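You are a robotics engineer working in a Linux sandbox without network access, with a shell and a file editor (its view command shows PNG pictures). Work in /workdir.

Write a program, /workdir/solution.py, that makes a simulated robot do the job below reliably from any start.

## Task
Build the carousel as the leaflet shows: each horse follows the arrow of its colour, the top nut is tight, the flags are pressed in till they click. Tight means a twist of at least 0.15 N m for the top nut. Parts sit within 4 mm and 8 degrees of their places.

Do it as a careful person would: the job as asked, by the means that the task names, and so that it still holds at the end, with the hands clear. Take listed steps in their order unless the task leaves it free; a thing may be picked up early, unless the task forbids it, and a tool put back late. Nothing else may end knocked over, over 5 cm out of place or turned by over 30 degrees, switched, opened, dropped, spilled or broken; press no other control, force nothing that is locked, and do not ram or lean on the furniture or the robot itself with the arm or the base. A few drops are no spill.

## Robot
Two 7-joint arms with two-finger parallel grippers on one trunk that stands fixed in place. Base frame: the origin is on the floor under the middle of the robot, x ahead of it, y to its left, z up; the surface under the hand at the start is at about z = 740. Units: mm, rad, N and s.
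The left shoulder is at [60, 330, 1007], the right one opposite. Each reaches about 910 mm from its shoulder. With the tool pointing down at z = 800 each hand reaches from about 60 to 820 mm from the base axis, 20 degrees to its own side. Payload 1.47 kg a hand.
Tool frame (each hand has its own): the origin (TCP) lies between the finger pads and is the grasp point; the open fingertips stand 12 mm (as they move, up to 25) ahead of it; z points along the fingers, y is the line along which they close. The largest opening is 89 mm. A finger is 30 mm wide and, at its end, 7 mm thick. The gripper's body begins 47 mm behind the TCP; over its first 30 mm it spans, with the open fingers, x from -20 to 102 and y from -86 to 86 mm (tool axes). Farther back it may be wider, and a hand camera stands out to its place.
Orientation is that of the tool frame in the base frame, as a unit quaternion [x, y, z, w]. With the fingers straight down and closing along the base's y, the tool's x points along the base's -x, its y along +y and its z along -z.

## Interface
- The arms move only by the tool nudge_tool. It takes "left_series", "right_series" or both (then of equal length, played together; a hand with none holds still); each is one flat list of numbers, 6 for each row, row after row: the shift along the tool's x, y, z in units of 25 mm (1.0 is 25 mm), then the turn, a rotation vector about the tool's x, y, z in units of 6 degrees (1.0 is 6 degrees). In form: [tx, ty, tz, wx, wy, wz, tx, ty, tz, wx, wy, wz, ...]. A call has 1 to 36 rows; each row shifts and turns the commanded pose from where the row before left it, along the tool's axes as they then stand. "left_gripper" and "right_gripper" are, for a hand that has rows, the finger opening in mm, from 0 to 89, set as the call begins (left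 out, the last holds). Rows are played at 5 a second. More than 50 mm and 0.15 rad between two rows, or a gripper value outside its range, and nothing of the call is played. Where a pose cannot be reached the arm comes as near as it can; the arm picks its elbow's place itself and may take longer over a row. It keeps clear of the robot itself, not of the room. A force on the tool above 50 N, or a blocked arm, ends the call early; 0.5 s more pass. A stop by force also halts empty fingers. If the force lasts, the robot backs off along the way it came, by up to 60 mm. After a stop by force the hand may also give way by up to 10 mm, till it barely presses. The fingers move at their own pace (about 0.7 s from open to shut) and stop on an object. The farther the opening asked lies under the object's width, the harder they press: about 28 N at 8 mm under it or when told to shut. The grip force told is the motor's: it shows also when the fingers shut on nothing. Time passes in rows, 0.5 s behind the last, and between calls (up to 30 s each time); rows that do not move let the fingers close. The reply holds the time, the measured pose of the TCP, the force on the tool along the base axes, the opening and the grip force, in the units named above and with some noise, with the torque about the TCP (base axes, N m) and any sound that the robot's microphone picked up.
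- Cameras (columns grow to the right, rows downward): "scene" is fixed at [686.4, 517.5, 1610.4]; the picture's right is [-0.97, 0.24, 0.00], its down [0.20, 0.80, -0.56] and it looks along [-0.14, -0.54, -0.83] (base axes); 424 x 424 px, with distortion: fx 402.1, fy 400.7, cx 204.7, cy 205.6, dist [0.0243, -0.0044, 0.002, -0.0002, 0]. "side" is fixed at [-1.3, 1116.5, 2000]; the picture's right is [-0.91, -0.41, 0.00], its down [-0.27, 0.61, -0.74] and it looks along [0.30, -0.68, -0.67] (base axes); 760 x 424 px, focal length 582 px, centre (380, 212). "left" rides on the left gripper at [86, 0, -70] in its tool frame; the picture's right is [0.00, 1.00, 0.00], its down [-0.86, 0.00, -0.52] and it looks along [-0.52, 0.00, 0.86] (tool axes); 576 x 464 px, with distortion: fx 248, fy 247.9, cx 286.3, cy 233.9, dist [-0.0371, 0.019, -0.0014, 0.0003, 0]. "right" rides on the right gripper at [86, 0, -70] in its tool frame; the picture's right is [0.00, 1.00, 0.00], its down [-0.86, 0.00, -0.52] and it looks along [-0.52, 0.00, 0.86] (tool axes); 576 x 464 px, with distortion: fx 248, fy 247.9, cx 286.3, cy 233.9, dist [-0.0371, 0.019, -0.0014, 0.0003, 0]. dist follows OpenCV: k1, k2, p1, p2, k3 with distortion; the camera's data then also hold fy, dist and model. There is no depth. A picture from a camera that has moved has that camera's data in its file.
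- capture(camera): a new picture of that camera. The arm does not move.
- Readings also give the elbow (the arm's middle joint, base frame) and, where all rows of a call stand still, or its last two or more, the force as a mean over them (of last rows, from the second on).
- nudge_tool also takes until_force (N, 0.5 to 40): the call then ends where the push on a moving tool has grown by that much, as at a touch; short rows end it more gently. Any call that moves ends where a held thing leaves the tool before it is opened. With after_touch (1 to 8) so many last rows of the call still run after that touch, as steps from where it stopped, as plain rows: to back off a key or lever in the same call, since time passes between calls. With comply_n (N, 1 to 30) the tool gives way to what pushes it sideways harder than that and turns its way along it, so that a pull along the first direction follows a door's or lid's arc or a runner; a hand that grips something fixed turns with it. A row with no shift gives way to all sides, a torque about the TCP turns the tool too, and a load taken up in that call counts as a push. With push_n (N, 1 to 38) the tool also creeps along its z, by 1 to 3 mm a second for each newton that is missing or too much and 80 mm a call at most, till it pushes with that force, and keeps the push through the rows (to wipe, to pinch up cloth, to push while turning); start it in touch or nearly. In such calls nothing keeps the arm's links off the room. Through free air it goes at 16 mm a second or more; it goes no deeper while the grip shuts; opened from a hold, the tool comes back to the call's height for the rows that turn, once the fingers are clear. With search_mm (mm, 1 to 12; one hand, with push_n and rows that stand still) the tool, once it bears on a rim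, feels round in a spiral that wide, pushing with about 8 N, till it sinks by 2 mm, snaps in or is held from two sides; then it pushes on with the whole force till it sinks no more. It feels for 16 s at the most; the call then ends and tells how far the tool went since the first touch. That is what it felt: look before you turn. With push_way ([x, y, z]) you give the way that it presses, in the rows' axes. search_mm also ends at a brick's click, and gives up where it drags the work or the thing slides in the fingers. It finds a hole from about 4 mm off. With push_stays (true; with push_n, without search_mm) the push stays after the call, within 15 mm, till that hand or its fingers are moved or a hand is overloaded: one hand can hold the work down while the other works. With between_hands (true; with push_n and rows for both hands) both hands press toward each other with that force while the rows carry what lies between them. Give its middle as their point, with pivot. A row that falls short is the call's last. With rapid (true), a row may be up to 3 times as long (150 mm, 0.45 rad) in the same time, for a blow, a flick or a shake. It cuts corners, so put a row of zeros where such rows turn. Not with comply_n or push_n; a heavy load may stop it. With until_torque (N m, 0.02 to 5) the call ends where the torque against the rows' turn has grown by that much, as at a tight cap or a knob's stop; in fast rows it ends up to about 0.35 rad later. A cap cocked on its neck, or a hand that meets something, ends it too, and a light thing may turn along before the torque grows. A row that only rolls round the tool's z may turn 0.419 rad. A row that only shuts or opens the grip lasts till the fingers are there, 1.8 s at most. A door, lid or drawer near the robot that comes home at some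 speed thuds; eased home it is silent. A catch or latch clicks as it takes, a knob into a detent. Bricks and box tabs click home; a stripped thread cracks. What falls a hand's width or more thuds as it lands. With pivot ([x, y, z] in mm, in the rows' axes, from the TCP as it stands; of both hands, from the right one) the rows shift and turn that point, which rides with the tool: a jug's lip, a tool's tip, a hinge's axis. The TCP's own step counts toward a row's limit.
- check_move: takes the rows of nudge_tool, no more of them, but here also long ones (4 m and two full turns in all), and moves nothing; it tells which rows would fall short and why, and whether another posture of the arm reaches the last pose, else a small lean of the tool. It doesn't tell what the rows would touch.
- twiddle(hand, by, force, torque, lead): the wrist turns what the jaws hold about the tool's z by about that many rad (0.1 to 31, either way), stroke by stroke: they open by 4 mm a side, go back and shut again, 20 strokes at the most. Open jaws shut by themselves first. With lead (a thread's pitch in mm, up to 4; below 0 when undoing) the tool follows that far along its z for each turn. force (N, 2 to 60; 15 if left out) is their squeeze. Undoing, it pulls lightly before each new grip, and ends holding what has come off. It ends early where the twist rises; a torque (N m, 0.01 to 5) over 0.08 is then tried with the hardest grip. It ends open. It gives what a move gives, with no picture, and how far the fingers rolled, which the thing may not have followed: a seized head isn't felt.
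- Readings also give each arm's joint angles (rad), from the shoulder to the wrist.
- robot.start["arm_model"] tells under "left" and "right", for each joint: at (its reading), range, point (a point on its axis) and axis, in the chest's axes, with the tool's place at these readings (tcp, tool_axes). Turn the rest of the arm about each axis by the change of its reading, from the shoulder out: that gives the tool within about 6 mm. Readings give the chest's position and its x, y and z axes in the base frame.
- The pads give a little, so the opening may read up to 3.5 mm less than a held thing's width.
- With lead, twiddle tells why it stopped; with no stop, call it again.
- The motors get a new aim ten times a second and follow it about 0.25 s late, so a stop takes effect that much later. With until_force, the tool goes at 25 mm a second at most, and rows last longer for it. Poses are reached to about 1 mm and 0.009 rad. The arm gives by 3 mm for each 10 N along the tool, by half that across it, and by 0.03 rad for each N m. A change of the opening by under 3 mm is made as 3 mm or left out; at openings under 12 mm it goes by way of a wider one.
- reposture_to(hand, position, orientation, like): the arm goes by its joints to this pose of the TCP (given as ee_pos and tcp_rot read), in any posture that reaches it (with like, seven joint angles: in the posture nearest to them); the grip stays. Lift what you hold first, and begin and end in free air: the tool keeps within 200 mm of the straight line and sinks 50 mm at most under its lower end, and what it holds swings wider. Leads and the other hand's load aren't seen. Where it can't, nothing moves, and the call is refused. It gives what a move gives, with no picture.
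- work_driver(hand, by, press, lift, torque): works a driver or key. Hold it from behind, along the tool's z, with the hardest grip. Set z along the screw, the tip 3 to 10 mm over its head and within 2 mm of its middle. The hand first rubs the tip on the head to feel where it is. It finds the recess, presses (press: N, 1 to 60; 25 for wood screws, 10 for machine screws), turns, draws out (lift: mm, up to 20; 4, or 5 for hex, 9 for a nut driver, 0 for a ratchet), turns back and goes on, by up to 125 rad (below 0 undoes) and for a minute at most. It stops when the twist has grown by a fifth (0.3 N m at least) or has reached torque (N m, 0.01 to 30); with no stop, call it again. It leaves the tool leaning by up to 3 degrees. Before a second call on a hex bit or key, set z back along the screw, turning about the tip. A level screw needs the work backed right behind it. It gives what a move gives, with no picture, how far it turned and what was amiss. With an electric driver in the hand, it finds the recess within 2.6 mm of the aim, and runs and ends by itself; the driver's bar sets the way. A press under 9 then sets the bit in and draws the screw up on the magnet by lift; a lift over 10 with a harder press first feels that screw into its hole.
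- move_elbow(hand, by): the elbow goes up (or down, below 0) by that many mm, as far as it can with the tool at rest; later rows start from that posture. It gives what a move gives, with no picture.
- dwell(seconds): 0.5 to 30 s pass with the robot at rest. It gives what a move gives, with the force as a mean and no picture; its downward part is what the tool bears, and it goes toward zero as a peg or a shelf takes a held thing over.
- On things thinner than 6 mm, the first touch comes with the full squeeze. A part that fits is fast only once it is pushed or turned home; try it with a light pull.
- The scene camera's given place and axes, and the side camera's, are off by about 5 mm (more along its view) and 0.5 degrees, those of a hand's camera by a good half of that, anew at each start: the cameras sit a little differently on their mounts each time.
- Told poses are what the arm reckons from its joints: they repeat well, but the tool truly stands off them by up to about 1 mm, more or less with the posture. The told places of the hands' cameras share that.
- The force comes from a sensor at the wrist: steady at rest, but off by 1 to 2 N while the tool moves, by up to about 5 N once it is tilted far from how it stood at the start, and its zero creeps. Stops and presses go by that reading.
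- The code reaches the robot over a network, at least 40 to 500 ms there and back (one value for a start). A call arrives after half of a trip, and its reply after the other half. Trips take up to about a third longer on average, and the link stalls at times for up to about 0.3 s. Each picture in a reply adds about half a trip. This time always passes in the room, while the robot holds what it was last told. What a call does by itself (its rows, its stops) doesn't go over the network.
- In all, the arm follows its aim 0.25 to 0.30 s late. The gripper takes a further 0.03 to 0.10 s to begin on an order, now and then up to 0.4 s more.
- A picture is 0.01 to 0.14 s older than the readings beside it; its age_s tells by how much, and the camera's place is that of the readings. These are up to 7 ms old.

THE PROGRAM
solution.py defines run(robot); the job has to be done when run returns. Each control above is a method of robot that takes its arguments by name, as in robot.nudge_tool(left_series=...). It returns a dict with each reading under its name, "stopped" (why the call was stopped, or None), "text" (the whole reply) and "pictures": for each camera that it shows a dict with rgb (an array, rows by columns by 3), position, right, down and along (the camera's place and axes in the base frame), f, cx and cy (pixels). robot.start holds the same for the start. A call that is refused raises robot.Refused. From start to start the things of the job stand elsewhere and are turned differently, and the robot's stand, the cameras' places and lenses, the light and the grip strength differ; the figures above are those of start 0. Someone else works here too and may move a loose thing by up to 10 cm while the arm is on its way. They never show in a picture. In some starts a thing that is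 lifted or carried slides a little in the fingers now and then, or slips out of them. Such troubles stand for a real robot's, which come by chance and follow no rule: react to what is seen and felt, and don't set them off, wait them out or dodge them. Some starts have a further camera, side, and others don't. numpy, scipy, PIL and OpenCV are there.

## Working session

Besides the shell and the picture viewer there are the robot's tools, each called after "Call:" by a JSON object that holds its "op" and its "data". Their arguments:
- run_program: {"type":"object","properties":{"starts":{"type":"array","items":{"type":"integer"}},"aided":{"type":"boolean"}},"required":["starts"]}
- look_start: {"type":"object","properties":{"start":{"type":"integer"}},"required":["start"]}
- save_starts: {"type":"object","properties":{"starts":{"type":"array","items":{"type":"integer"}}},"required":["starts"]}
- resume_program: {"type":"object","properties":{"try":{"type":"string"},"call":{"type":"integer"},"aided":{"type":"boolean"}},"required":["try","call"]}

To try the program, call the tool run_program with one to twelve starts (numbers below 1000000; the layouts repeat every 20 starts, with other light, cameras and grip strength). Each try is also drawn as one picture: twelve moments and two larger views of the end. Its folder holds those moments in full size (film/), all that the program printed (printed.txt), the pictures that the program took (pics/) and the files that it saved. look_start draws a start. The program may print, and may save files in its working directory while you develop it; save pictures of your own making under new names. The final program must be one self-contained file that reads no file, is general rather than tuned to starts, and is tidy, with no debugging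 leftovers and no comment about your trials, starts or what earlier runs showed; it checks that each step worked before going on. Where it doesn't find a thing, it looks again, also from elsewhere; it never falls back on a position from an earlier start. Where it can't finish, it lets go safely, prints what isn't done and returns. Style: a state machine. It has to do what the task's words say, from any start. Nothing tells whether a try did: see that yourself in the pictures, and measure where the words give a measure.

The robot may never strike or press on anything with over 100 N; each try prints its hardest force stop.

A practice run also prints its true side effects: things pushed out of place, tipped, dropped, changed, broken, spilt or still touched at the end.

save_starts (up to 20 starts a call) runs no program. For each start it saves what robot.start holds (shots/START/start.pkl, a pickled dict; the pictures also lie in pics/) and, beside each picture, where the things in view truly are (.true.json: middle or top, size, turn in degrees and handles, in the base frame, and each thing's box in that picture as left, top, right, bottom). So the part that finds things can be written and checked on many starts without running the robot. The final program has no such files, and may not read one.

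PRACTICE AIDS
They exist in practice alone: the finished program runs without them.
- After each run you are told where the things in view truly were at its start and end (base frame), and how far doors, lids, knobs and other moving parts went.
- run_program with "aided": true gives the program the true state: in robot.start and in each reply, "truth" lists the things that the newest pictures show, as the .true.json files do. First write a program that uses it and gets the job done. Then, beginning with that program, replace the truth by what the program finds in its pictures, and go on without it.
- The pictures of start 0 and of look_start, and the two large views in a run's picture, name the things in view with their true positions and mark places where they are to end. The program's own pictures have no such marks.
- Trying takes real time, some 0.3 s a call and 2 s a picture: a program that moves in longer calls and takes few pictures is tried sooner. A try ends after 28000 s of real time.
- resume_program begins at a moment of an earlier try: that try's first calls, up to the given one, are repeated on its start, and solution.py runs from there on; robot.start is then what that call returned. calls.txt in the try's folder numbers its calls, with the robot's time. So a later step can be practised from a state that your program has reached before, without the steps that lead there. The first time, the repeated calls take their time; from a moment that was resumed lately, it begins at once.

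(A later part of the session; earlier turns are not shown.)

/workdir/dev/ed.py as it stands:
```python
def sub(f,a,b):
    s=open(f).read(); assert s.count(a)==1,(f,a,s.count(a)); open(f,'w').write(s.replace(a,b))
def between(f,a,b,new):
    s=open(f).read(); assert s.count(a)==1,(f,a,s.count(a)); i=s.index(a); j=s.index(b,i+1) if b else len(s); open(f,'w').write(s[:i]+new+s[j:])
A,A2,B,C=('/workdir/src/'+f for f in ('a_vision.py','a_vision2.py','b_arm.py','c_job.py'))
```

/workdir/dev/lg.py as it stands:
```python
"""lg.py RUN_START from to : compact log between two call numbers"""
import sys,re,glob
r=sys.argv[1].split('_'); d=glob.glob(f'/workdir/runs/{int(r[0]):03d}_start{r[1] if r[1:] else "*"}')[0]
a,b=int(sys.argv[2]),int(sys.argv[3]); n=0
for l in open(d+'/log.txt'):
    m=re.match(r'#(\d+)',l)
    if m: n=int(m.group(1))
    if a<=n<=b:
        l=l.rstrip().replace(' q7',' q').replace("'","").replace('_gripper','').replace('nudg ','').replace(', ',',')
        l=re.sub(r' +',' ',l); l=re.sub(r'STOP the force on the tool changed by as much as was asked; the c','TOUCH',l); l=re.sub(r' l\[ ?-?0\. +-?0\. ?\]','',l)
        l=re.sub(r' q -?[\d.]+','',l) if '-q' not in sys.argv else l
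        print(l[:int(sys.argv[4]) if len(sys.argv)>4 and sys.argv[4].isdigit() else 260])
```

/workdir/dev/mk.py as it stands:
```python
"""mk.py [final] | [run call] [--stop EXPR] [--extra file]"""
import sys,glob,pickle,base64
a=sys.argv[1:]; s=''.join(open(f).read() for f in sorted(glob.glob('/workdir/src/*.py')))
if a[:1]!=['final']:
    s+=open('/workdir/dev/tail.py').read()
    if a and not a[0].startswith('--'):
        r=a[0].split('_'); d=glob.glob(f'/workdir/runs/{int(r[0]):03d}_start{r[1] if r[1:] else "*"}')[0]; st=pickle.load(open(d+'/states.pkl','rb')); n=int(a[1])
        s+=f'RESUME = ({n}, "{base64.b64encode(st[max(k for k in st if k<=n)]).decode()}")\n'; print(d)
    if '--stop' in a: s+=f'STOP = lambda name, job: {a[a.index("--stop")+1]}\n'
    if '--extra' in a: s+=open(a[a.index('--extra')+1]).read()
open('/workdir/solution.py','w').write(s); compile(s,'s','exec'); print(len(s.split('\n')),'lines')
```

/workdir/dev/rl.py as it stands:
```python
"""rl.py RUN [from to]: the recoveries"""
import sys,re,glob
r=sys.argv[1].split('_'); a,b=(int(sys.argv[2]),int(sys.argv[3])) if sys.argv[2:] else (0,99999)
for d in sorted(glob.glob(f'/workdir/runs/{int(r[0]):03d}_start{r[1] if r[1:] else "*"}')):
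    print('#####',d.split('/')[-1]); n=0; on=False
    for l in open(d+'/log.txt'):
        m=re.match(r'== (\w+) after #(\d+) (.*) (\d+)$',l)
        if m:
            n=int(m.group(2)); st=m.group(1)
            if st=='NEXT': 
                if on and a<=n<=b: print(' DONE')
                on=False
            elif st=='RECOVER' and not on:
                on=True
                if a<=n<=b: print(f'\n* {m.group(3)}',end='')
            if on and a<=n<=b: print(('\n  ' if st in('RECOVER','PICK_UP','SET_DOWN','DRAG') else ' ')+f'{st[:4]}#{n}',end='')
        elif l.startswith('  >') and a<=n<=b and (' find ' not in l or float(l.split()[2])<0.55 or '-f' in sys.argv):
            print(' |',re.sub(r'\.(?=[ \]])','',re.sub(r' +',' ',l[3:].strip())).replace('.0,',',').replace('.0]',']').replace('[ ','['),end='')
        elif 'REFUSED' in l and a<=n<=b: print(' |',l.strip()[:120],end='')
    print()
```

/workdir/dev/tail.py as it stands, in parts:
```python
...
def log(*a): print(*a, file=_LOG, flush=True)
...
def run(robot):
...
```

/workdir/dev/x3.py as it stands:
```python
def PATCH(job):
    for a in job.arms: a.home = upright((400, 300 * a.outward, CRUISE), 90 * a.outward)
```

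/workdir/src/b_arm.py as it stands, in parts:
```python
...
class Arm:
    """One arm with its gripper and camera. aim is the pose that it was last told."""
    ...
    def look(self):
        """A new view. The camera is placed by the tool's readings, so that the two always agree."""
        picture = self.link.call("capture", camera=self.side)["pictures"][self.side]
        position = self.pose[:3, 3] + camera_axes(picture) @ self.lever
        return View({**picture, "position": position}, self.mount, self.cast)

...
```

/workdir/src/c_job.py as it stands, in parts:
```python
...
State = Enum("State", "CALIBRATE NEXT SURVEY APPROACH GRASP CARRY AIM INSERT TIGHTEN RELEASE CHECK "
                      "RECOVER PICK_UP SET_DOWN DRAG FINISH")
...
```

Call:
{"op": "run_program", "data": {"starts": [0,1], "aided": true}}

```text
start 0: the program ran to its end; ended at 1854 s after 701 calls; force stops 0; side effects: carousel horse on the floor; picture: runs/021_start0/film.png
truly, at the start (base frame, mm): striped column middle [578.0, -305.0, 793.0], turned -90.0 degrees; pink horse middle [483.0, 335.0, 800.0], turned -90.0 degrees; white horse middle [568.0, 255.0, 800.0], turned -90.0 degrees; teal horse middle [483.0, 255.0, 800.0], turned -90.0 degrees; pink horse middle [483.0, 175.0, 800.0], turned -90.0 degrees; white horse middle [568.0, 335.0, 800.0], turned -90.0 degrees; teal horse middle [568.0, 175.0, 800.0], turned -90.0 degrees; canopy disc middle [663.0, -185.0, 772.0], turned -90.0 degrees; striped roof middle [503.0, -165.0, 770.0], turned -90.0 degrees; top nut middle [488.0, -290.0, 766.0], turned 90.0 degrees; flag peg middle [658.0, 343.0, 774.0], turned -90.0 degrees; flag peg middle [658.0, 301.0, 774.0], turned -90.0 degrees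; flag peg middle [658.0, 259.0, 774.0], turned -90.0 degrees; flag peg middle [658.0, 217.0, 774.0], turned -90.0 degrees; flag peg middle [658.0, 175.0, 774.0], turned -90.0 degrees; flag peg middle [658.0, 133.0, 774.0], turned -90.0 degrees
truly, at the end (base frame, mm): striped column middle [594.0, 23.0, 812.0], turned 117.0 degrees; pink horse middle [540.0, 24.0, 804.0], turned -92.0 degrees; white horse middle [314.0, 15.0, 4.0], turned 30.0 degrees; teal horse middle [568.0, 69.0, 804.0], turned -152.0 degrees; pink horse middle [646.0, 21.0, 804.0], turned 88.0 degrees; white horse middle [566.0, -23.0, 804.0], turned -32.0 degrees; teal horse middle [619.0, -24.0, 804.0], turned 30.0 degrees; canopy disc middle [660.0, -185.0, 772.0], turned -90.0 degrees; striped roof middle [503.0, -165.0, 770.0], turned -90.0 degrees; top nut middle [488.0, -290.0, 766.0], turned 90.0 degrees; flag peg middle [658.0, 343.0, 774.0], turned -90.0 degrees; flag peg middle [658.0, 301.0, 774.0], turned -90.0 degrees; flag peg middle [658.0, 259.0, 774.0], turned -90.0 degrees; flag peg middle [658.0, 217.0, 774.0], turned -90.0 degrees; flag peg middle [658.0, 175.0, 774.0], turned -90.0 degrees; flag peg middle [658.0, 133.0, 774.0], turned -90.0 degrees
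TROUBLE cannot find the white horse
dev stop
calls 700 real 2594 sim 1853.4

start 1: the program ran to its end; ended at 2296 s after 905 calls; force stops 0; side effects: none; picture: runs/021_start1/film.png
truly, at the start (base frame, mm): striped column middle [578.0, -305.0, 793.0], turned -90.0 degrees; pink horse middle [483.0, 335.0, 800.0], turned -90.0 degrees; white horse middle [568.0, 255.0, 800.0], turned -90.0 degrees; teal horse middle [483.0, 255.0, 800.0], turned -90.0 degrees; pink horse middle [483.0, 175.0, 800.0], turned -90.0 degrees; white horse middle [568.0, 335.0, 800.0], turned -90.0 degrees; teal horse middle [568.0, 175.0, 800.0], turned -90.0 degrees; canopy disc middle [663.0, -185.0, 772.0], turned -90.0 degrees; striped roof middle [503.0, -165.0, 770.0], turned -90.0 degrees; top nut middle [488.0, -290.0, 766.0], turned 90.0 degrees; flag peg middle [658.0, 343.0, 774.0], turned -90.0 degrees; flag peg middle [658.0, 301.0, 774.0], turned -90.0 degrees; flag peg middle [658.0, 259.0, 774.0], turned -90.0 degrees; flag peg middle [658.0, 217.0, 774.0], turned -90.0 degrees; flag peg middle [658.0, 175.0, 774.0], turned -90.0 degrees; flag peg middle [658.0, 133.0, 774.0], turned -90.0 degrees
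truly, at the end (base frame, mm): striped column middle [599.0, 20.0, 812.0], turned -123.0 degrees; pink horse middle [545.0, 20.0, 804.0], turned -90.0 degrees; white horse middle [625.0, 66.0, 804.0], turned 150.0 degrees; teal horse middle [572.0, 66.0, 804.0], turned -150.0 degrees; pink horse middle [651.0, 20.0, 804.0], turned 90.0 degrees; white horse middle [612.0, 123.0, 800.0], turned 175.0 degrees; teal horse middle [624.0, -26.0, 804.0], turned 30.0 degrees; canopy disc middle [658.0, -184.0, 772.0], turned -86.0 degrees; striped roof middle [503.0, -165.0, 770.0], turned -90.0 degrees; top nut middle [488.0, -291.0, 766.0], turned 93.0 degrees; flag peg middle [658.0, 343.0, 774.0], turned -90.0 degrees; flag peg middle [658.0, 301.0, 774.0], turned -90.0 degrees; flag peg middle [658.0, 259.0, 774.0], turned -90.0 degrees; flag peg middle [658.0, 217.0, 774.0], turned -90.0 degrees; flag peg middle [658.0, 175.0, 774.0], turned -90.0 degrees; flag peg middle [658.0, 133.0, 774.0], turned -90.0 degrees
TROUBLE cannot get back the white horse
dev stop
calls 903 real 3301 sim 2295.8
```

```bash
cd /workdir; python3 dev/rl.py 21_0
```

```text
##### 021_start0

* column
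  RECO#41 | refine 0.75 [593 -258 765] ax91@-167 y-81 TRUE [550, -267, 765] tilt 90 err [-0 -1 -1] 3s | settled [593 -258 765] ax90@-167 y-77 0s
  PICK#59 | plan_pinch right [521 -275 783] tilt0@-167 cam13 m9 op48 erects False grip [74 0 18] 5s | travel True [521 -275 893] tilt0@-167 cam13 0s
  SET_#65 | travel True [484 -84 893] tilt0@-72 cam108 0s
  RECO#73 | refine 0.75 [485 -97 758] ax84@107 y-154 TRUE [474, -57, 765] tilt 90 err [-2 2 -2] 3s | settled [485 -97 765] ax90@107 y-163 0s
  PICK#92 | plan_pinch right [460 -19 782] tilt45@107 cam-73 m26 op48 erects True grip [46 0 70] 2s | travel True [460 -19 892] tilt45@107 cam-73 0s
  SET_#98 | travel True [469 -40 942] tilt45@108 cam108 0s
  RECO#106 | refine 0.72 [472 -58 753] ax2@112 y-15 TRUE [473, -57, 793] tilt 180 err [-2 0 4] 3s | settled [471 -57 750] ax0@112 y-15 0s APPR#124 GRAS#127 CARR#132 AIM#135 INSE#137 RELE#141 CHEC#143 DONE

* white horse
  RECO#157 | refine 0.85 [542 93 773] ax101@25 y-62 TRUE [588, 114, 762] tilt 97 err [-1 -0 1] 5s | settled [542 93 773] ax101@25 y-62 0s
  PICK#177 | plan_pinch left [621 130 779] tilt4@-155 cam-155 m7 op20 erects False grip [88 0 -0] 2s | travel True [621 130 889] tilt4@-155 cam-155 0s
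  SET_#183 | travel True [490 -26 893] tilt15@-118 cam-118 1s
  RECO#191 | refine 0.90 [450 -102 757] ax93@62 y-28 TRUE [475, -56, 753] tilt 90 err [-1 -1 2] 4s | settled [450 -102 755] ax90@62 y-28 0s
  PICK#211 | plan_pinch left [492 -23 780] tilt30@64 cam61 m23 op20 erects True grip [-65 0 66] 3s | travel True [370 -400 1000] tilt0@-180 cam-90 0s | travel True [491 -23 890] tilt30@64 cam61 0s
  SET_#219 | travel True [486 -34 950] tilt60@62 cam-118 0s
  RECO#227 | find 0.46 [615 -54 747] ax63@132 y-148 TRUE [314, 15, 4] tilt 90 err [270 -36 767] 8s | refine 0.45 [614 -54 746] ax65@131 y-142 TRUE [314, 15, 4] tilt 90 err [270 -34 763] 4s | find 0.47 [578 91 782] ax107@-44 y45 TRUE [314, 15, 4] tilt 90 err [299 42 763] 8s | refine 0.46 [653 30 750] ax73@145 y51 TRUE [314, 15, 4] tilt 90 err [299 43 761] 5s | find 0.46 [599 -57 798] ax123@113 y-139 TRUE [314, 15, 4] tilt 90 err [269 -33 766] 6s | refine 0.45 [610 -56 789] ax117@125 y-145 TRUE [314, 15, 4] tilt 90 err [270 -33 762] 5s SURV#285 DONE

* teal horse
  RECO#329 | refine 0.55 [580 152 747] ax50@-72 y114 TRUE [593, 112, 783] tilt 51 err [-2 3 -3] 4s | settled [580 152 747] ax50@-72 y114 0s
  PICK#347 | plan_pinch left [598 90 821] tilt11@127 cam110 m26 op20 erects True grip [76 0 62] 7s | travel True [597 90 931] tilt11@127 cam110 0s
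  SET_#353 | REFUSED reposture_to it found no way there; nothing moved | travel False [461 -62 957] tilt60@-148 cam-148 0s | travel True [481 -40 957] tilt60@62 cam62 1s
  RECO#361 | refine 0.70 [475 -52 748] ax1@-49 y-118 TRUE [476, -53, 800] tilt 0 err [-0 0 -1] 4s | settled [476 -53 750] ax0@-49 y-118 0s APPR#381 GRAS#385 CARR#391 AIM#394 INSE#396 RELE#401 CHEC#403 DONE

* pink horse
  RECO#417 | refine 0.69 [505 158 750] ax1@-147 y-73 TRUE [504, 157, 800] tilt 0 err [-0 0 1] 5s | settled [504 157 750] ax0@-147 y-73 0s APPR#435 GRAS#438 CARR#443 AIM#446 INSE#450 RELE#454 CHEC#456 DONE

* white horse
  RECO#489 | find 0.41 [738 166 725] ax41@-27 y-99 TRUE [314, 15, 4] tilt 90 err [454 136 759] 8s | find 0.35 [674 715 862] ax58@-109 y-83 TRUE [314, 15, 4] tilt 90 err [347 659 885] 8s | find 0.46 [579 97 784] ax108@-51 y43 TRUE [314, 15, 4] tilt 90 err [296 44 765] 8s | refine 0.46 [581 96 783] ax110@-52 y41 TRUE [314, 15, 4] tilt 90 err [297 43 762] 4s SURV#525 DONE

* white horse
  RECO#542 | find 0.39 [740 166 722] ax40@-30 y-95 TRUE [314, 15, 4] tilt 90 err [455 135 757] 8s | find 0.35 [645 771 854] ax57@-106 y-90 TRUE [314, 15, 4] tilt 90 err [319 715 878] 8s | find 0.46 [583 98 785] ax110@-55 y42 TRUE [314, 15, 4] tilt 90 err [297 45 764] 9s | refine 0.46 [580 95 784] ax112@-50 y41 TRUE [314, 15, 4] tilt 90 err [296 44 761] 5s SURV#579Traceback (most recent call last):
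  File "/workdir/dev/rl.py", line 17, in <module>
    elif l.startswith('  >') and a<=n<=b and (' find ' not in l or float(l.split()[2])<0.55 or '-f' in sys.argv):
                                                                   ~~~~~^^^^^^^^^^^^^^
ValueError: could not convert string to float: 'cannot'
```

```bash
cd /workdir && python3 dev/rl.py 21_1
```

```text
##### 021_start1

* column
  RECO#41 | refine 0.80 [476 -251 765] ax88@1 y-90 TRUE [521, -251, 765] tilt 90 err [-1 1 1] 3s | settled [476 -251 766] ax90@1 y-89 0s
  PICK#59 | plan_pinch right [559 -249 781] tilt30@1 cam-179 m26 op48 erects True grip [64 -0 55] 2s | travel True [559 -249 891] tilt30@1 cam-179 0s
  SET_#66 | REFUSED reposture_to it found no way there; nothing moved | travel False [469 -39 943] tilt60@109 cam109 0s | REFUSED reposture_to it found no way there; nothing moved | travel False [486 -64 943] tilt60@-41 cam-41 0s | travel True [462 -44 943] tilt60@139 cam139 0s
  RECO#74 | refine 0.72 [474 -52 759] ax2@-108 y122 TRUE [472, -53, 793] tilt 180 err [1 -0 10] 3s | settled [473 -53 759] ax0@-108 y122 0s APPR#93 GRAS#96 CARR#102 AIM#105 INSE#109 RELE#112 CHEC#114 DONE

* white horse
  RECO#129 | refine 0.84 [514 225 757] ax92@68 y158 TRUE [533, 274, 753] tilt 90 err [0 -2 2] 5s | settled [514 225 755] ax90@68 y158 0s
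  PICK#147 | plan_pinch NONE 2s
  DRAG#147 | travel True [531 268 894] tilt0@-180 cam0 0s
  RECO#153 | refine 0.85 [503 183 757] ax92@67 y157 TRUE [523, 231, 753] tilt 90 err [-0 -1 3] 4s | settled [503 183 756] ax90@67 y157 0s
  PICK#172 | plan_pinch NONE 2s
  DRAG#172 | travel True [521 226 895] tilt0@-180 cam0 0s
  RECO#178 | refine 0.86 [506 228 758] ax93@67 y157 TRUE [526, 276, 753] tilt 90 err [-0 -1 3] 4s | settled [506 228 755] ax90@67 y157 0s
  PICK#197 | plan_pinch NONE 3s
  DRAG#197 | travel True [524 270 894] tilt0@-180 cam0 0s
  RECO#203 | refine 0.86 [509 186 758] ax92@67 y157 TRUE [529, 234, 753] tilt 90 err [-0 -2 3] 4s | settled [509 186 756] ax90@67 y157 0s
  PICK#222 | plan_pinch NONE 2s
  DRAG#222 | travel True [527 228 895] tilt0@-180 cam180 0s
  RECO#228 | refine 0.86 [510 166 755] ax90@67 y157 TRUE [530, 215, 753] tilt 90 err [-0 -2 2] 5s | settled [510 166 755] ax90@67 y157 0s
  PICK#247 | plan_pinch NONE 2s
  DRAG#247 | travel True [541 241 893] tilt0@-180 cam-90 0s
  RECO#253 | refine 0.86 [511 216 758] ax92@69 y159 TRUE [530, 265, 753] tilt 90 err [-0 -1 3] 4s | settled [511 216 755] ax90@69 y159 0s
  PICK#272 | plan_pinch NONE 2s
  DRAG#272 | travel True [528 259 894] tilt0@-180 cam0 0s
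  RECO#278 | refine 0.85 [504 172 758] ax92@70 y161 TRUE [521, 222, 753] tilt 90 err [-0 -2 3] 4s | settled [504 172 755] ax90@70 y160 0s
  PICK#297 | plan_pinch NONE 2s
  DRAG#297 | travel True [519 216 894] tilt0@-180 cam0 0s
  RECO#303 | refine 0.85 [515 220 759] ax93@69 y159 TRUE [533, 269, 753] tilt 90 err [0 -2 3] 5s | settled [515 220 755] ax90@69 y159 0s
  PICK#322 | plan_pinch NONE 3s
  DRAG#322 | travel True [531 263 894] tilt0@-180 cam0 0s
  RECO#328 | refine 0.85 [508 178 756] ax90@70 y160 TRUE [526, 228, 753] tilt 90 err [-0 -2 3] 5s | settled [508 178 756] ax90@70 y160 0s
  PICK#347 | plan_pinch NONE 3s
  DRAG#347 | travel True [524 222 895] tilt0@-180 cam0 0s
  RECO#353 | refine 0.85 [509 219 758] ax93@69 y159 TRUE [528, 268, 753] tilt 90 err [-0 -2 3] 4s | settled [509 219 755] ax90@69 y159 0s
  PICK#372 | plan_pinch NONE 2s
  DRAG#372 | travel True [526 262 894] tilt0@-180 cam0 0s
  RECO#378 | refine 0.86 [509 197 758] ax91@69 y159 TRUE [527, 246, 753] tilt 90 err [0 -2 3] 5s | settled [509 197 755] ax90@69 y159 0s
  PICK#397 | plan_pinch NONE 2s
  DRAG#397 | travel True [525 240 894] tilt0@-180 cam0 0s
  RECO#403 | refine 0.88 [511 242 758] ax93@69 y159 TRUE [529, 291, 753] tilt 90 err [0 -1 3] 6s | settled [511 242 755] ax90@69 y159 0s
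  PICK#422 | plan_pinch NONE 3s
  DRAG#422 | travel True [527 285 894] tilt0@-180 cam0 0s
  RECO#428 | TROUBLE cannot get back the white horse DONE

* teal horse
  RECO#444 | find 0.51 [646 31 770] ax87@-9 y-58 TRUE [696, 25, 773] tilt 88 err [-0 -2 -1] 8s | refine 0.56 [646 32 768] ax86@-9 y-40 TRUE [696, 25, 773] tilt 88 err [0 -1 -2] 4s | settled [646 32 773] ax90@-9 y-99 0s
  PICK#464 | plan_pinch left [728 19 790] tilt15@171 cam-9 m9 op20 erects False grip [-85 0 -5] 4s | travel True [728 19 900] tilt15@171 cam-9 0s
  SET_#470 | travel True [447 -71 900] tilt15@32 cam-148 0s
  RECO#478 | refine 0.64 [521 -27 760] ax79@-149 y-162 TRUE [477, -53, 772] tilt 81 err [1 0 -2] 4s | settled [521 -27 763] ax79@-149 y-162 0s
  PICK#498 | plan_pinch left [439 -77 794] tilt34@-146 cam-151 m26 op20 erects True grip [-62 -0 80] 6s | travel True [370 -400 1000] tilt0@-180 cam-90 0s | travel True [439 -78 904] tilt34@-146 cam-151 0s
  SET_#505 | travel True [480 -43 961] tilt45@62 cam-118 0s
  RECO#513 | refine 0.71 [474 -51 748] ax3@-104 y-119 TRUE [473, -54, 800] tilt 2 err [0 1 -1] 5s | settled [473 -53 750] ax0@-104 y-119 0s APPR#532 GRAS#536 CARR#541 AIM#544 INSE#546 RELE#550 CHEC#552 DONE

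* pink horse
  RECO#567 | refine 0.71 [527 139 750] ax0@41 y-51 TRUE [526, 139, 800] tilt 0 err [1 0 1] 4s | settled [527 139 750] ax0@41 y-51 0s APPR#585 GRAS#588 CARR#593 AIM#596 INSE#598 RELE#602 CHEC#604 DONE

* white horse
  RECO#618 | refine 0.83 [502 203 758] ax93@69 y159 TRUE [612, 123, 800] tilt 0 err [-92 128 -45] 4s | settled [502 203 755] ax90@69 y159 0s
  PICK#636 | plan_pinch NONE 2s
  DRAG#636 | travel True [519 246 894] tilt0@-180 cam0 0s
  RECO#642 | refine 0.88 [515 246 758] ax93@69 y159 TRUE [612, 123, 800] tilt 0 err [-79 171 -44] 5s | settled [515 246 755] ax90@69 y159 0s
  PICK#661 | plan_pinch NONE 2s
  DRAG#661 | travel True [532 289 893] tilt0@-180 cam0 0s
  RECO#667 | refine 0.87 [516 201 755] ax89@69 y159 TRUE [612, 123, 800] tilt 0 err [-78 126 -44] 4s | settled [516 201 755] ax90@69 y159 0s
  PICK#686 | plan_pinch NONE 3s
  DRAG#686 | travel True [533 244 894] tilt0@-180 cam0 0s
  RECO#692 | refine 0.87 [518 241 758] ax93@69 y159 TRUE [612, 123, 800] tilt 0 err [-76 166 -44] 5s | settled [518 241 755] ax90@69 y159 0s
  PICK#711 | plan_pinch left [523 253 780] tilt30@66 cam70 m1 op13 erects False grip [1 0 28] 2s | travel True [524 252 890] tilt30@66 cam70 0s
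  SET_#718 | travel True [456 -88 890] tilt30@62 cam62 0s
  RECO#726 | refine 0.87 [450 -97 759] ax95@61 y151 TRUE [612, 123, 800] tilt 0 err [-138 -175 -45] 4s | settled [450 -97 755] ax90@61 y151 0s
  PICK#746 | plan_pinch left [493 -18 780] tilt30@64 cam-120 m23 op20 erects True grip [65 -0 66] 3s | travel True [370 -400 1000] tilt0@-180 cam-90 0s | travel True [492 -18 890] tilt30@64 cam-120 0s
  SET_#754 | travel True [453 -67 950] tilt60@-148 cam-148 0s
  RECO#762 | refine 0.71 [475 -53 749] ax1@31 y122 TRUE [612, 123, 800] tilt 0 err [-136 -175 -0] 4s | settled [476 -52 750] ax0@31 y122 0s APPR#782 GRAS#786 CARR#791 AIM#794 INSE#796 RELE#800 CHEC#802 DONE

* teal horse
  RECO#816 | refine 0.73 [540 135 750] ax0@139 y98 TRUE [540, 136, 800] tilt 0 err [-0 -1 1] 4s | settled [540 135 750] ax0@139 y98 0s APPR#834 GRAS#837 CARR#843 AIM#846 INSE#848 RELE#850 CHEC#852 DONE

* pink horse
  RECO#866 | refine 0.70 [530 99 749] ax1@-7 y-3 TRUE [530, 100, 800] tilt 0 err [0 -1 0] 4s | settled [530 99 750] ax0@-7 y-3 0s APPR#884 GRAS#887 CARR#892 AIM#895 INSE#897 RELE#900 CHEC#902 DONE
```

```bash
cd /workdir && sed -i "s/(' find ' not in l or float/(not l.startswith('  > find') or float/" dev/rl.py; python3 dev/lg.py 21_0 212 231 230 | grep -v "^ T"; python3 dev/lg.py 21_1 755 764 230 | grep -v "^ T"; python3 dev/rl.py 21_0 580 800
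```

```text
#212 536.7 repo r n0 [369.4,-399.9,999.9] b-90.2 [ 0.2 -0.2] F [-0.2,0.6,0.0] Mz 0.0 op 88.8
 > travel True [ 370. -400. 1000.] tilt0@-180 cam-90 0s
#213 539.4 repo l n0 [492.2,-23.4,1000.6] b60.8 [12.5 25.8] F [1.9,0.8,-0.7] Mz -0.13 op 20.8
#214 540.7 l n3 {left: 20.0} [492.4,-22.1,891.4] b61.0 [12.5 26. ] F [1.6,1.2,-0.1] Mz -0.1 op 20.8
 > travel True [491. -23. 890.] tilt30@64 cam61 0s
#215 545.4 l n13 {until_force: 3.5} [492.6,-22.4,792.9] b61.0 [12.4 25.9] F [1.8,0.8,-0.3] Mz -0.11 op 20.8
#216 548.0 l n12 {until_force: 2.5} [492.8,-22.9,778.8] b61.0 [12.4 25.9] F [1.8,1.2,0.2] Mz -0.11 op 20.8 TOUCH
#217 549.0 l n1 [493.0,-22.8,779.8] b61.0 [12.4 25.9] F [1.7,1.0,-0.4] Mz -0.11 op 20.8
#218 550.6 l n2 {left: 0.0} [492.9,-22.7,779.8] b61.0 [12.4 25.9] F [1.8,1.0,-0.4] Mz -0.11 op 6.1
#219 554.1 l n14 [491.4,-22.8,890.1] b60.9 [12.4 25.9] F [1.9,0.8,-0.6] Mz -0.14 op 6.1
== SET_DOWN after #219 white horse 15
#220 557.0 l n5 [491.4,-22.7,1079.3] b61.0 [12.5 25.8] F [1.7,1.0,-0.7] Mz -0.1 op 6.1
#221 562.5 repo l n0 [486.4,-34.3,1081.2] b-118.1 [23.5 43.7] F [2.6,1.6,-1.5] Mz -0.23 op 6.1
#222 564.2 l n4 [487.0,-33.8,950.3] b-117.8 [23.4 43.7] F [2.7,1.7,-1.5] Mz -0.26 op 6.1
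 > travel True [486. -34. 950.] tilt60@62 cam-118 0s
#223 568.9 l n13 {until_force: 3.5} [486.3,-34.5,852.9] b-118.0 [23.5 43.7] F [2.5,1.8,-1.4] Mz -0.21 op 6.1
#224 571.7 l n11 {until_force: 2.5} [486.6,-35.1,838.0] b-117.9 [23.4 43.8] F [2.7,1.7,-0.8] Mz -0.23 op 6.1 TOUCH
#225 573.0 l n2 {left: 21.1} [486.6,-35.1,838.0] b-118.0 [23.5 43.7] F [2.6,1.6,-1.3] Mz -0.24 op 20.8
#226 574.8 l n5 [504.6,-0.7,860.9] b-117.9 [23.4 43.8] F [2.6,1.4,-1.5] Mz -0.25 op 20.8 [heard: thud]
#227 576.2 l n3 [503.9,-0.3,950.3] b-117.6 [23.4 43.7] F [2.4,1.8,-1.6] Mz -0.22 op 20.8
== RECOVER after #227 white horse 15
#228 577.3 l n2 [504.3,-0.2,1001.6] b-117.9 [23.4 43.7] F [2.7,1.9,-0.9] Mz -0.25 op 20.8
#229 582.4 repo l n0 [370.4,399.5,1001.0] b90.0 [-0.2 -0.2] F [0.7,-0.1,0.2] Mz 0.01 op 20.8
#230 583.6 r n2 {right: 89.0} [369.9,-399.7,1000.1] b-90.2 [ 0.2 -0.1] F [-0.3,0.2,0.1] Mz 0.0 op 88.8
#231 588.9 repo r n0 [444.6,14.0,995.2] b-173.4 [-14.7 -1.6] F [-0.2,0.8,0.2] Mz -0.04 op 88.8
#755 1979.3 l n5 [490.6,-17.5,1079.6] b-120.2 [12.7 25.7] F [-0.5,0.8,0.3] Mz 0.03 op 5.9
#756 1983.5 repo l n0 [452.9,-66.7,1079.0] b-147.6 [-42. -26.4] F [-0.3,1.1,0.3] Mz -0.2 op 5.9
#757 1985.0 l n4 [452.3,-66.9,949.4] b-147.5 [-42. -26.3] F [-0.7,0.7,0.1] Mz -0.19 op 5.9
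 > travel True [453. -67. 950.] tilt60@-148 cam-148 0s
#758 1989.6 l n13 {until_force: 3.5} [453.2,-66.2,851.7] b-147.6 [-42. -26.4] F [-0.2,0.9,0.2] Mz -0.17 op 5.9
#759 1992.1 l n11 {until_force: 2.5} [453.7,-66.8,838.6] b-147.6 [-42. -26.4] F [-0.3,0.7,0.5] Mz -0.18 op 5.9 TOUCH
#760 1993.4 l n2 {left: 20.9} [453.6,-66.7,838.6] b-147.6 [-42. -26.4] F [-0.4,0.8,0.1] Mz -0.17 op 20.7
#761 1995.2 l n5 [420.1,-87.1,861.1] b-147.6 [-42. -26.4] F [-0.1,1.0,0.0] Mz -0.18 op 20.7
#762 1997.3 l n3 [419.7,-87.9,950.8] b-147.6 [-42. -26.4] F [-0.4,0.8,0.3] Mz -0.19 op 20.7
== RECOVER after #762 white horse 12
#763 1998.7 l n2 [420.1,-87.6,999.1] b-147.6 [-42. -26.4] F [-0.3,0.8,0.4] Mz -0.17 op 20.7
#764 2002.2 repo l n0 [369.2,400.0,999.1] b89.9 [-0.1 0.1] F [-0.2,0.8,0.3] Mz -0.02 op 20.7
##### 021_start0
 DONE

* teal horse
  RECO#594 | find 0.45 [528 59 798] ax125@-5 y101 TRUE [504, 209, 800] tilt 0 err [66 -153 -31] 8s | refine 0.42 [528 59 798] ax124@-5 y100 TRUE [504, 209, 800] tilt 0 err [66 -153 -31] 4s | refine 0.66 [503 209 748] ax0@87 y-8 TRUE [504, 209, 800] tilt 0 err [-1 0 -1] 4s | settled [503 209 750] ax0@87 y-8 0s APPR#630 GRAS#633 CARR#638 AIM#641 INSE#643 RELE#647 CHEC#649 DONE

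* pink horse
  RECO#664 | refine 0.70 [500 239 749] ax1@-46 y-92 TRUE [501, 238, 800] tilt 0 err [-0 0 0] 5s | settled [501 238 750] ax0@-46 y-92 0s APPR#682 GRAS#685 CARR#690 AIM#693 INSE#695 RELE#697 CHEC#699 DONE
```

```bash
cd /workdir && cat > dev/x7.py <<'E'
def PATCH(job):
    move = Arm.move
    def move2(arm, *a, **k):
        r = move(arm, *a, **k)
        if _STATE[0] == "SET_DOWN":
            arm.look()
            for t in job.link.readings["truth"]:
                if t["name"] == "white horse": log("   TT", t)
        return r
    Arm.move = move2
E
python3 dev/mk.py 21_0 219 --extra dev/x7.py --stop "name == 'RECOVER'"
```

```text
/workdir/runs/021_start0
1913 lines
```

Call:
{"op": "resume_program", "data": {"try": "021_start0", "call": 220, "aided": true}}

```text
start 0: the program crashed; ended at 557 s after 0 calls; force stops 0; side effects: carousel horse is still touched; picture: runs/022_start0/film.png
truly, at the start (base frame, mm): striped column middle [578.0, -305.0, 793.0], turned -90.0 degrees; pink horse middle [483.0, 335.0, 800.0], turned -90.0 degrees; white horse middle [568.0, 255.0, 800.0], turned -90.0 degrees; teal horse middle [483.0, 255.0, 800.0], turned -90.0 degrees; pink horse middle [483.0, 175.0, 800.0], turned -90.0 degrees; white horse middle [568.0, 335.0, 800.0], turned -90.0 degrees; teal horse middle [568.0, 175.0, 800.0], turned -90.0 degrees; canopy disc middle [663.0, -185.0, 772.0], turned -90.0 degrees; striped roof middle [503.0, -165.0, 770.0], turned -90.0 degrees; top nut middle [488.0, -290.0, 766.0], turned 90.0 degrees; flag peg middle [658.0, 343.0, 774.0], turned -90.0 degrees; flag peg middle [658.0, 301.0, 774.0], turned -90.0 degrees; flag peg middle [658.0, 259.0, 774.0], turned -90.0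 degrees; flag peg middle [658.0, 217.0, 774.0], turned -90.0 degrees; flag peg middle [658.0, 175.0, 774.0], turned -90.0 degrees; flag peg middle [658.0, 133.0, 774.0], turned -90.0 degrees
truly, at the end (base frame, mm): striped column middle [598.0, 21.0, 812.0], turned 118.0 degrees; pink horse middle [483.0, 335.0, 800.0], turned -90.0 degrees; white horse middle [473.0, -56.0, 1054.0], turned -29.0 degrees; teal horse middle [483.0, 255.0, 800.0], turned -90.0 degrees; pink horse middle [483.0, 175.0, 800.0], turned -90.0 degrees; white horse middle [568.0, 335.0, 800.0], turned -90.0 degrees; teal horse middle [568.0, 175.0, 800.0], turned -90.0 degrees; canopy disc middle [660.0, -185.0, 772.0], turned -90.0 degrees; striped roof middle [503.0, -164.0, 770.0], turned -90.0 degrees; top nut middle [488.0, -290.0, 766.0], turned 90.0 degrees; flag peg middle [658.0, 343.0, 774.0], turned -90.0 degrees; flag peg middle [658.0, 301.0, 774.0], turned -90.0 degrees; flag peg middle [658.0, 259.0, 774.0], turned -90.0 degrees; flag peg middle [658.0, 217.0, 774.0], turned -90.0 degrees; flag peg middle [658.0, 175.0, 774.0], turned -90.0 degrees; flag peg middle [658.0, 133.0, 774.0], turned -90.0 degrees
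Traceback (most recent call last):
  File "solution.py", line 1889, in run
    name, d, steps, ad = U(io.BytesIO(base64.b64decode(RESUME[1]))).load()
                         ~~~~~~~~~~~~~~~~~~~~~~~~~~~~~~~~~~~~~~~~~~~~~~~^^
  File "solution.py", line 1888, in persistent_load
    def persistent_load(s, i): return _PARTS[i[1:]] if i[0] == "P" else link if i == "L" else arms[i[1:]]
                                                                                              ~~~~^^^^^^^
KeyError: ''

During handling of the above exception, another exception occurred:

Traceback (most recent call last):
  File "solution.py", line 1899, in run
    pickle.dump(_FITS, open("fits.pkl", "wb")); print("calls", _N[0], "real", round(time.time() - t), "sim", JOB[0].link.readings["time_s"])
                                                                                                             ^^^^^^^^^^^
AttributeError: 'NoneType' object has no attribute 'link'
```

```bash
cd /workdir && python3 - <<'E'
exec(open('/workdir/dev/ed.py').read())
T='/workdir/dev/tail.py'
sub(T,'else link if i == "L" else arms','else link if i == "L" else Step if i == "S" else arms')
sub(T,'''            PATCH(job)
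            job.run(State[name])''','''            for a in job.arms:
                if np.abs(a.aim - a.pose).max() > 5: a.aim = a.pose
            PATCH(job)
            job.run(State[name])''')
E
python3 dev/mk.py 21_0 219 --extra dev/x7.py --stop "name == 'RECOVER'"
```

```text
/workdir/runs/021_start0
1915 lines
```

Call:
{"op": "resume_program", "data": {"try": "021_start0", "call": 220, "aided": true}}

```text
start 0: the program ran to its end; ended at 580 s after 13 calls; force stops 0; side effects: none; picture: runs/023_start0/film.png
truly, at the start (base frame, mm): striped column middle [578.0, -305.0, 793.0], turned -90.0 degrees; pink horse middle [483.0, 335.0, 800.0], turned -90.0 degrees; white horse middle [568.0, 255.0, 800.0], turned -90.0 degrees; teal horse middle [483.0, 255.0, 800.0], turned -90.0 degrees; pink horse middle [483.0, 175.0, 800.0], turned -90.0 degrees; white horse middle [568.0, 335.0, 800.0], turned -90.0 degrees; teal horse middle [568.0, 175.0, 800.0], turned -90.0 degrees; canopy disc middle [663.0, -185.0, 772.0], turned -90.0 degrees; striped roof middle [503.0, -165.0, 770.0], turned -90.0 degrees; top nut middle [488.0, -290.0, 766.0], turned 90.0 degrees; flag peg middle [658.0, 343.0, 774.0], turned -90.0 degrees; flag peg middle [658.0, 301.0, 774.0], turned -90.0 degrees; flag peg middle [658.0, 259.0, 774.0], turned -90.0 degrees; flag peg middle [658.0, 217.0, 774.0], turned -90.0 degrees; flag peg middle [658.0, 175.0, 774.0], turned -90.0 degrees; flag peg middle [658.0, 133.0, 774.0], turned -90.0 degrees
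truly, at the end (base frame, mm): striped column middle [598.0, 21.0, 812.0], turned 118.0 degrees; pink horse middle [483.0, 335.0, 800.0], turned -90.0 degrees; white horse middle [497.0, -13.0, 753.0], turned 152.0 degrees; teal horse middle [483.0, 255.0, 800.0], turned -90.0 degrees; pink horse middle [483.0, 175.0, 800.0], turned -90.0 degrees; white horse middle [568.0, 335.0, 800.0], turned -90.0 degrees; teal horse middle [568.0, 175.0, 800.0], turned -90.0 degrees; canopy disc middle [660.0, -185.0, 772.0], turned -90.0 degrees; striped roof middle [503.0, -164.0, 770.0], turned -90.0 degrees; top nut middle [488.0, -290.0, 766.0], turned 90.0 degrees; flag peg middle [658.0, 343.0, 774.0], turned -90.0 degrees; flag peg middle [658.0, 301.0, 774.0], turned -90.0 degrees; flag peg middle [658.0, 259.0, 774.0], turned -90.0 degrees; flag peg middle [658.0, 217.0, 774.0], turned -90.0 degrees; flag peg middle [658.0, 175.0, 774.0], turned -90.0 degrees; flag peg middle [658.0, 133.0, 774.0], turned -90.0 degrees
dev stop
calls 232 real 36 sim 579.9
```

```bash
cd /workdir && python3 dev/lg.py 23_0 0 300 200 | grep -v "^ T " | grep -v "483.0\|568.0"; cd runs/023_start0/pics; ls | tail -16; python3 - <<'E'
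import cv2,glob,numpy as np
fs=sorted(glob.glob('*left.png'))[-6:]
ims=[cv2.resize(cv2.imread(f)[100:400,140:440],None,fx=1.4,fy=1.4) for f in fs]
cv2.imwrite('/workdir/v/a.png',np.vstack([np.hstack(ims[:3]),np.hstack(ims[3:])]))
E
```

```text
== SET_DOWN after #219 white horse 15
#220 563.7 repo l n0 [486.9,-34.4,1081.2] b-118.1 [23.2 43.7] F [2.5,1.7,-1.4] Mz -0.22 op 6.1
#221 565.4 l n4 [486.2,-34.0,950.3] b-117.9 [23.2 43.7] F [2.8,1.6,-1.5] Mz -0.27 op 6.1
#222 PIC left
 MOVED pink horse [483. 335. 800.] -90.0 0
 MOVED teal horse [483. 255. 800.] -90.0 0
 MOVED pink horse [483. 175. 800.] -90.0 0
 MOVED white horse [568. 335. 800.] -90.0 0
 MOVED teal horse [568. 175. 800.] -90.0 0
 MOVED canopy disc [ 660. -185. 772.] -90.0 0
 MOVED striped roof [ 503. -164. 770.] -90.0 0
 MOVED top nut [ 488. -290. 766.] 90.0 0
 MOVED flag peg [658. 343. 774.] -90.0 0
 MOVED flag peg [658. 301. 774.] -90.0 0
 MOVED flag peg [658. 259. 774.] -90.0 0
 MOVED flag peg [658. 217. 774.] -90.0 0
 MOVED flag peg [658. 175. 774.] -90.0 0
 MOVED flag peg [658. 133. 774.] -90.0 0
 TT {name: white horse,centre: [473.0,-59.0,912.0],size: [48.0,8.0,102.0],yaw: 152.0,tilt: 2,foot_top_z: [861.0,964.0]}
 > travel True [486. -34. 950.] tilt60@62 cam-118 1s
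#223 570.7 l n13 {until_force: 3.5} [485.8,-35.1,852.8] b-118.1 [23.2 43.7] F [2.2,1.3,-1.4] Mz -0.21 op 6.1
#224 PIC left
 TT {name: white horse,centre: [473.0,-60.0,815.0],size: [48.0,8.0,102.0],yaw: 152.0,tilt: 2,foot_top_z: [764.0,866.0]}
#225 574.0 l n11 {until_force: 2.5} [486.1,-34.7,838.5] b-118.0 [23.1 43.8] F [2.8,1.6,-1.0] Mz -0.23 op 6.1 TOUCH
#226 PIC left
 TT {name: white horse,centre: [473.0,-60.0,800.0],size: [48.0,8.0,102.0],yaw: 152.0,tilt: 2,foot_top_z: [749.0,852.0]}
#227 575.8 l n2 {left: 21.1} [486.0,-34.7,838.5] b-118.1 [23.2 43.7] F [2.5,1.6,-1.2] Mz -0.22 op 20.8
#228 PIC left
 TT {name: white horse,centre: [476.0,-53.0,800.0],size: [48.0,8.0,102.0],yaw: 152.0,tilt: 10,foot_top_z: [749.0,851.0]}
#229 578.1 l n5 [504.6,-0.4,861.2] b-118.0 [23.1 43.8] F [2.5,1.7,-1.3] Mz -0.22 op 20.8
#230 PIC left
 TT {name: white horse,centre: [497.0,-13.0,753.0],size: [48.0,8.0,102.0],yaw: 152.0,tilt: 90,foot_top_z: [749.0,757.0]}
#231 579.9 l n3 [504.2,-0.7,950.1] b-117.9 [23.2 43.7] F [2.6,1.5,-1.2] Mz -0.26 op 20.8
#232 PIC left
 TT {name: white horse,centre: [497.0,-13.0,753.0],size: [48.0,8.0,102.0],yaw: 152.0,tilt: 90,foot_top_z: [749.0,757.0]}
== RECOVER after #232 white horse 15
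265_left.json
265_left.png
267_left.json
267_left.png
269_left.json
269_left.png
271_left.json
271_left.png
273_left.json
273_left.png
275_left.json
275_left.png
```

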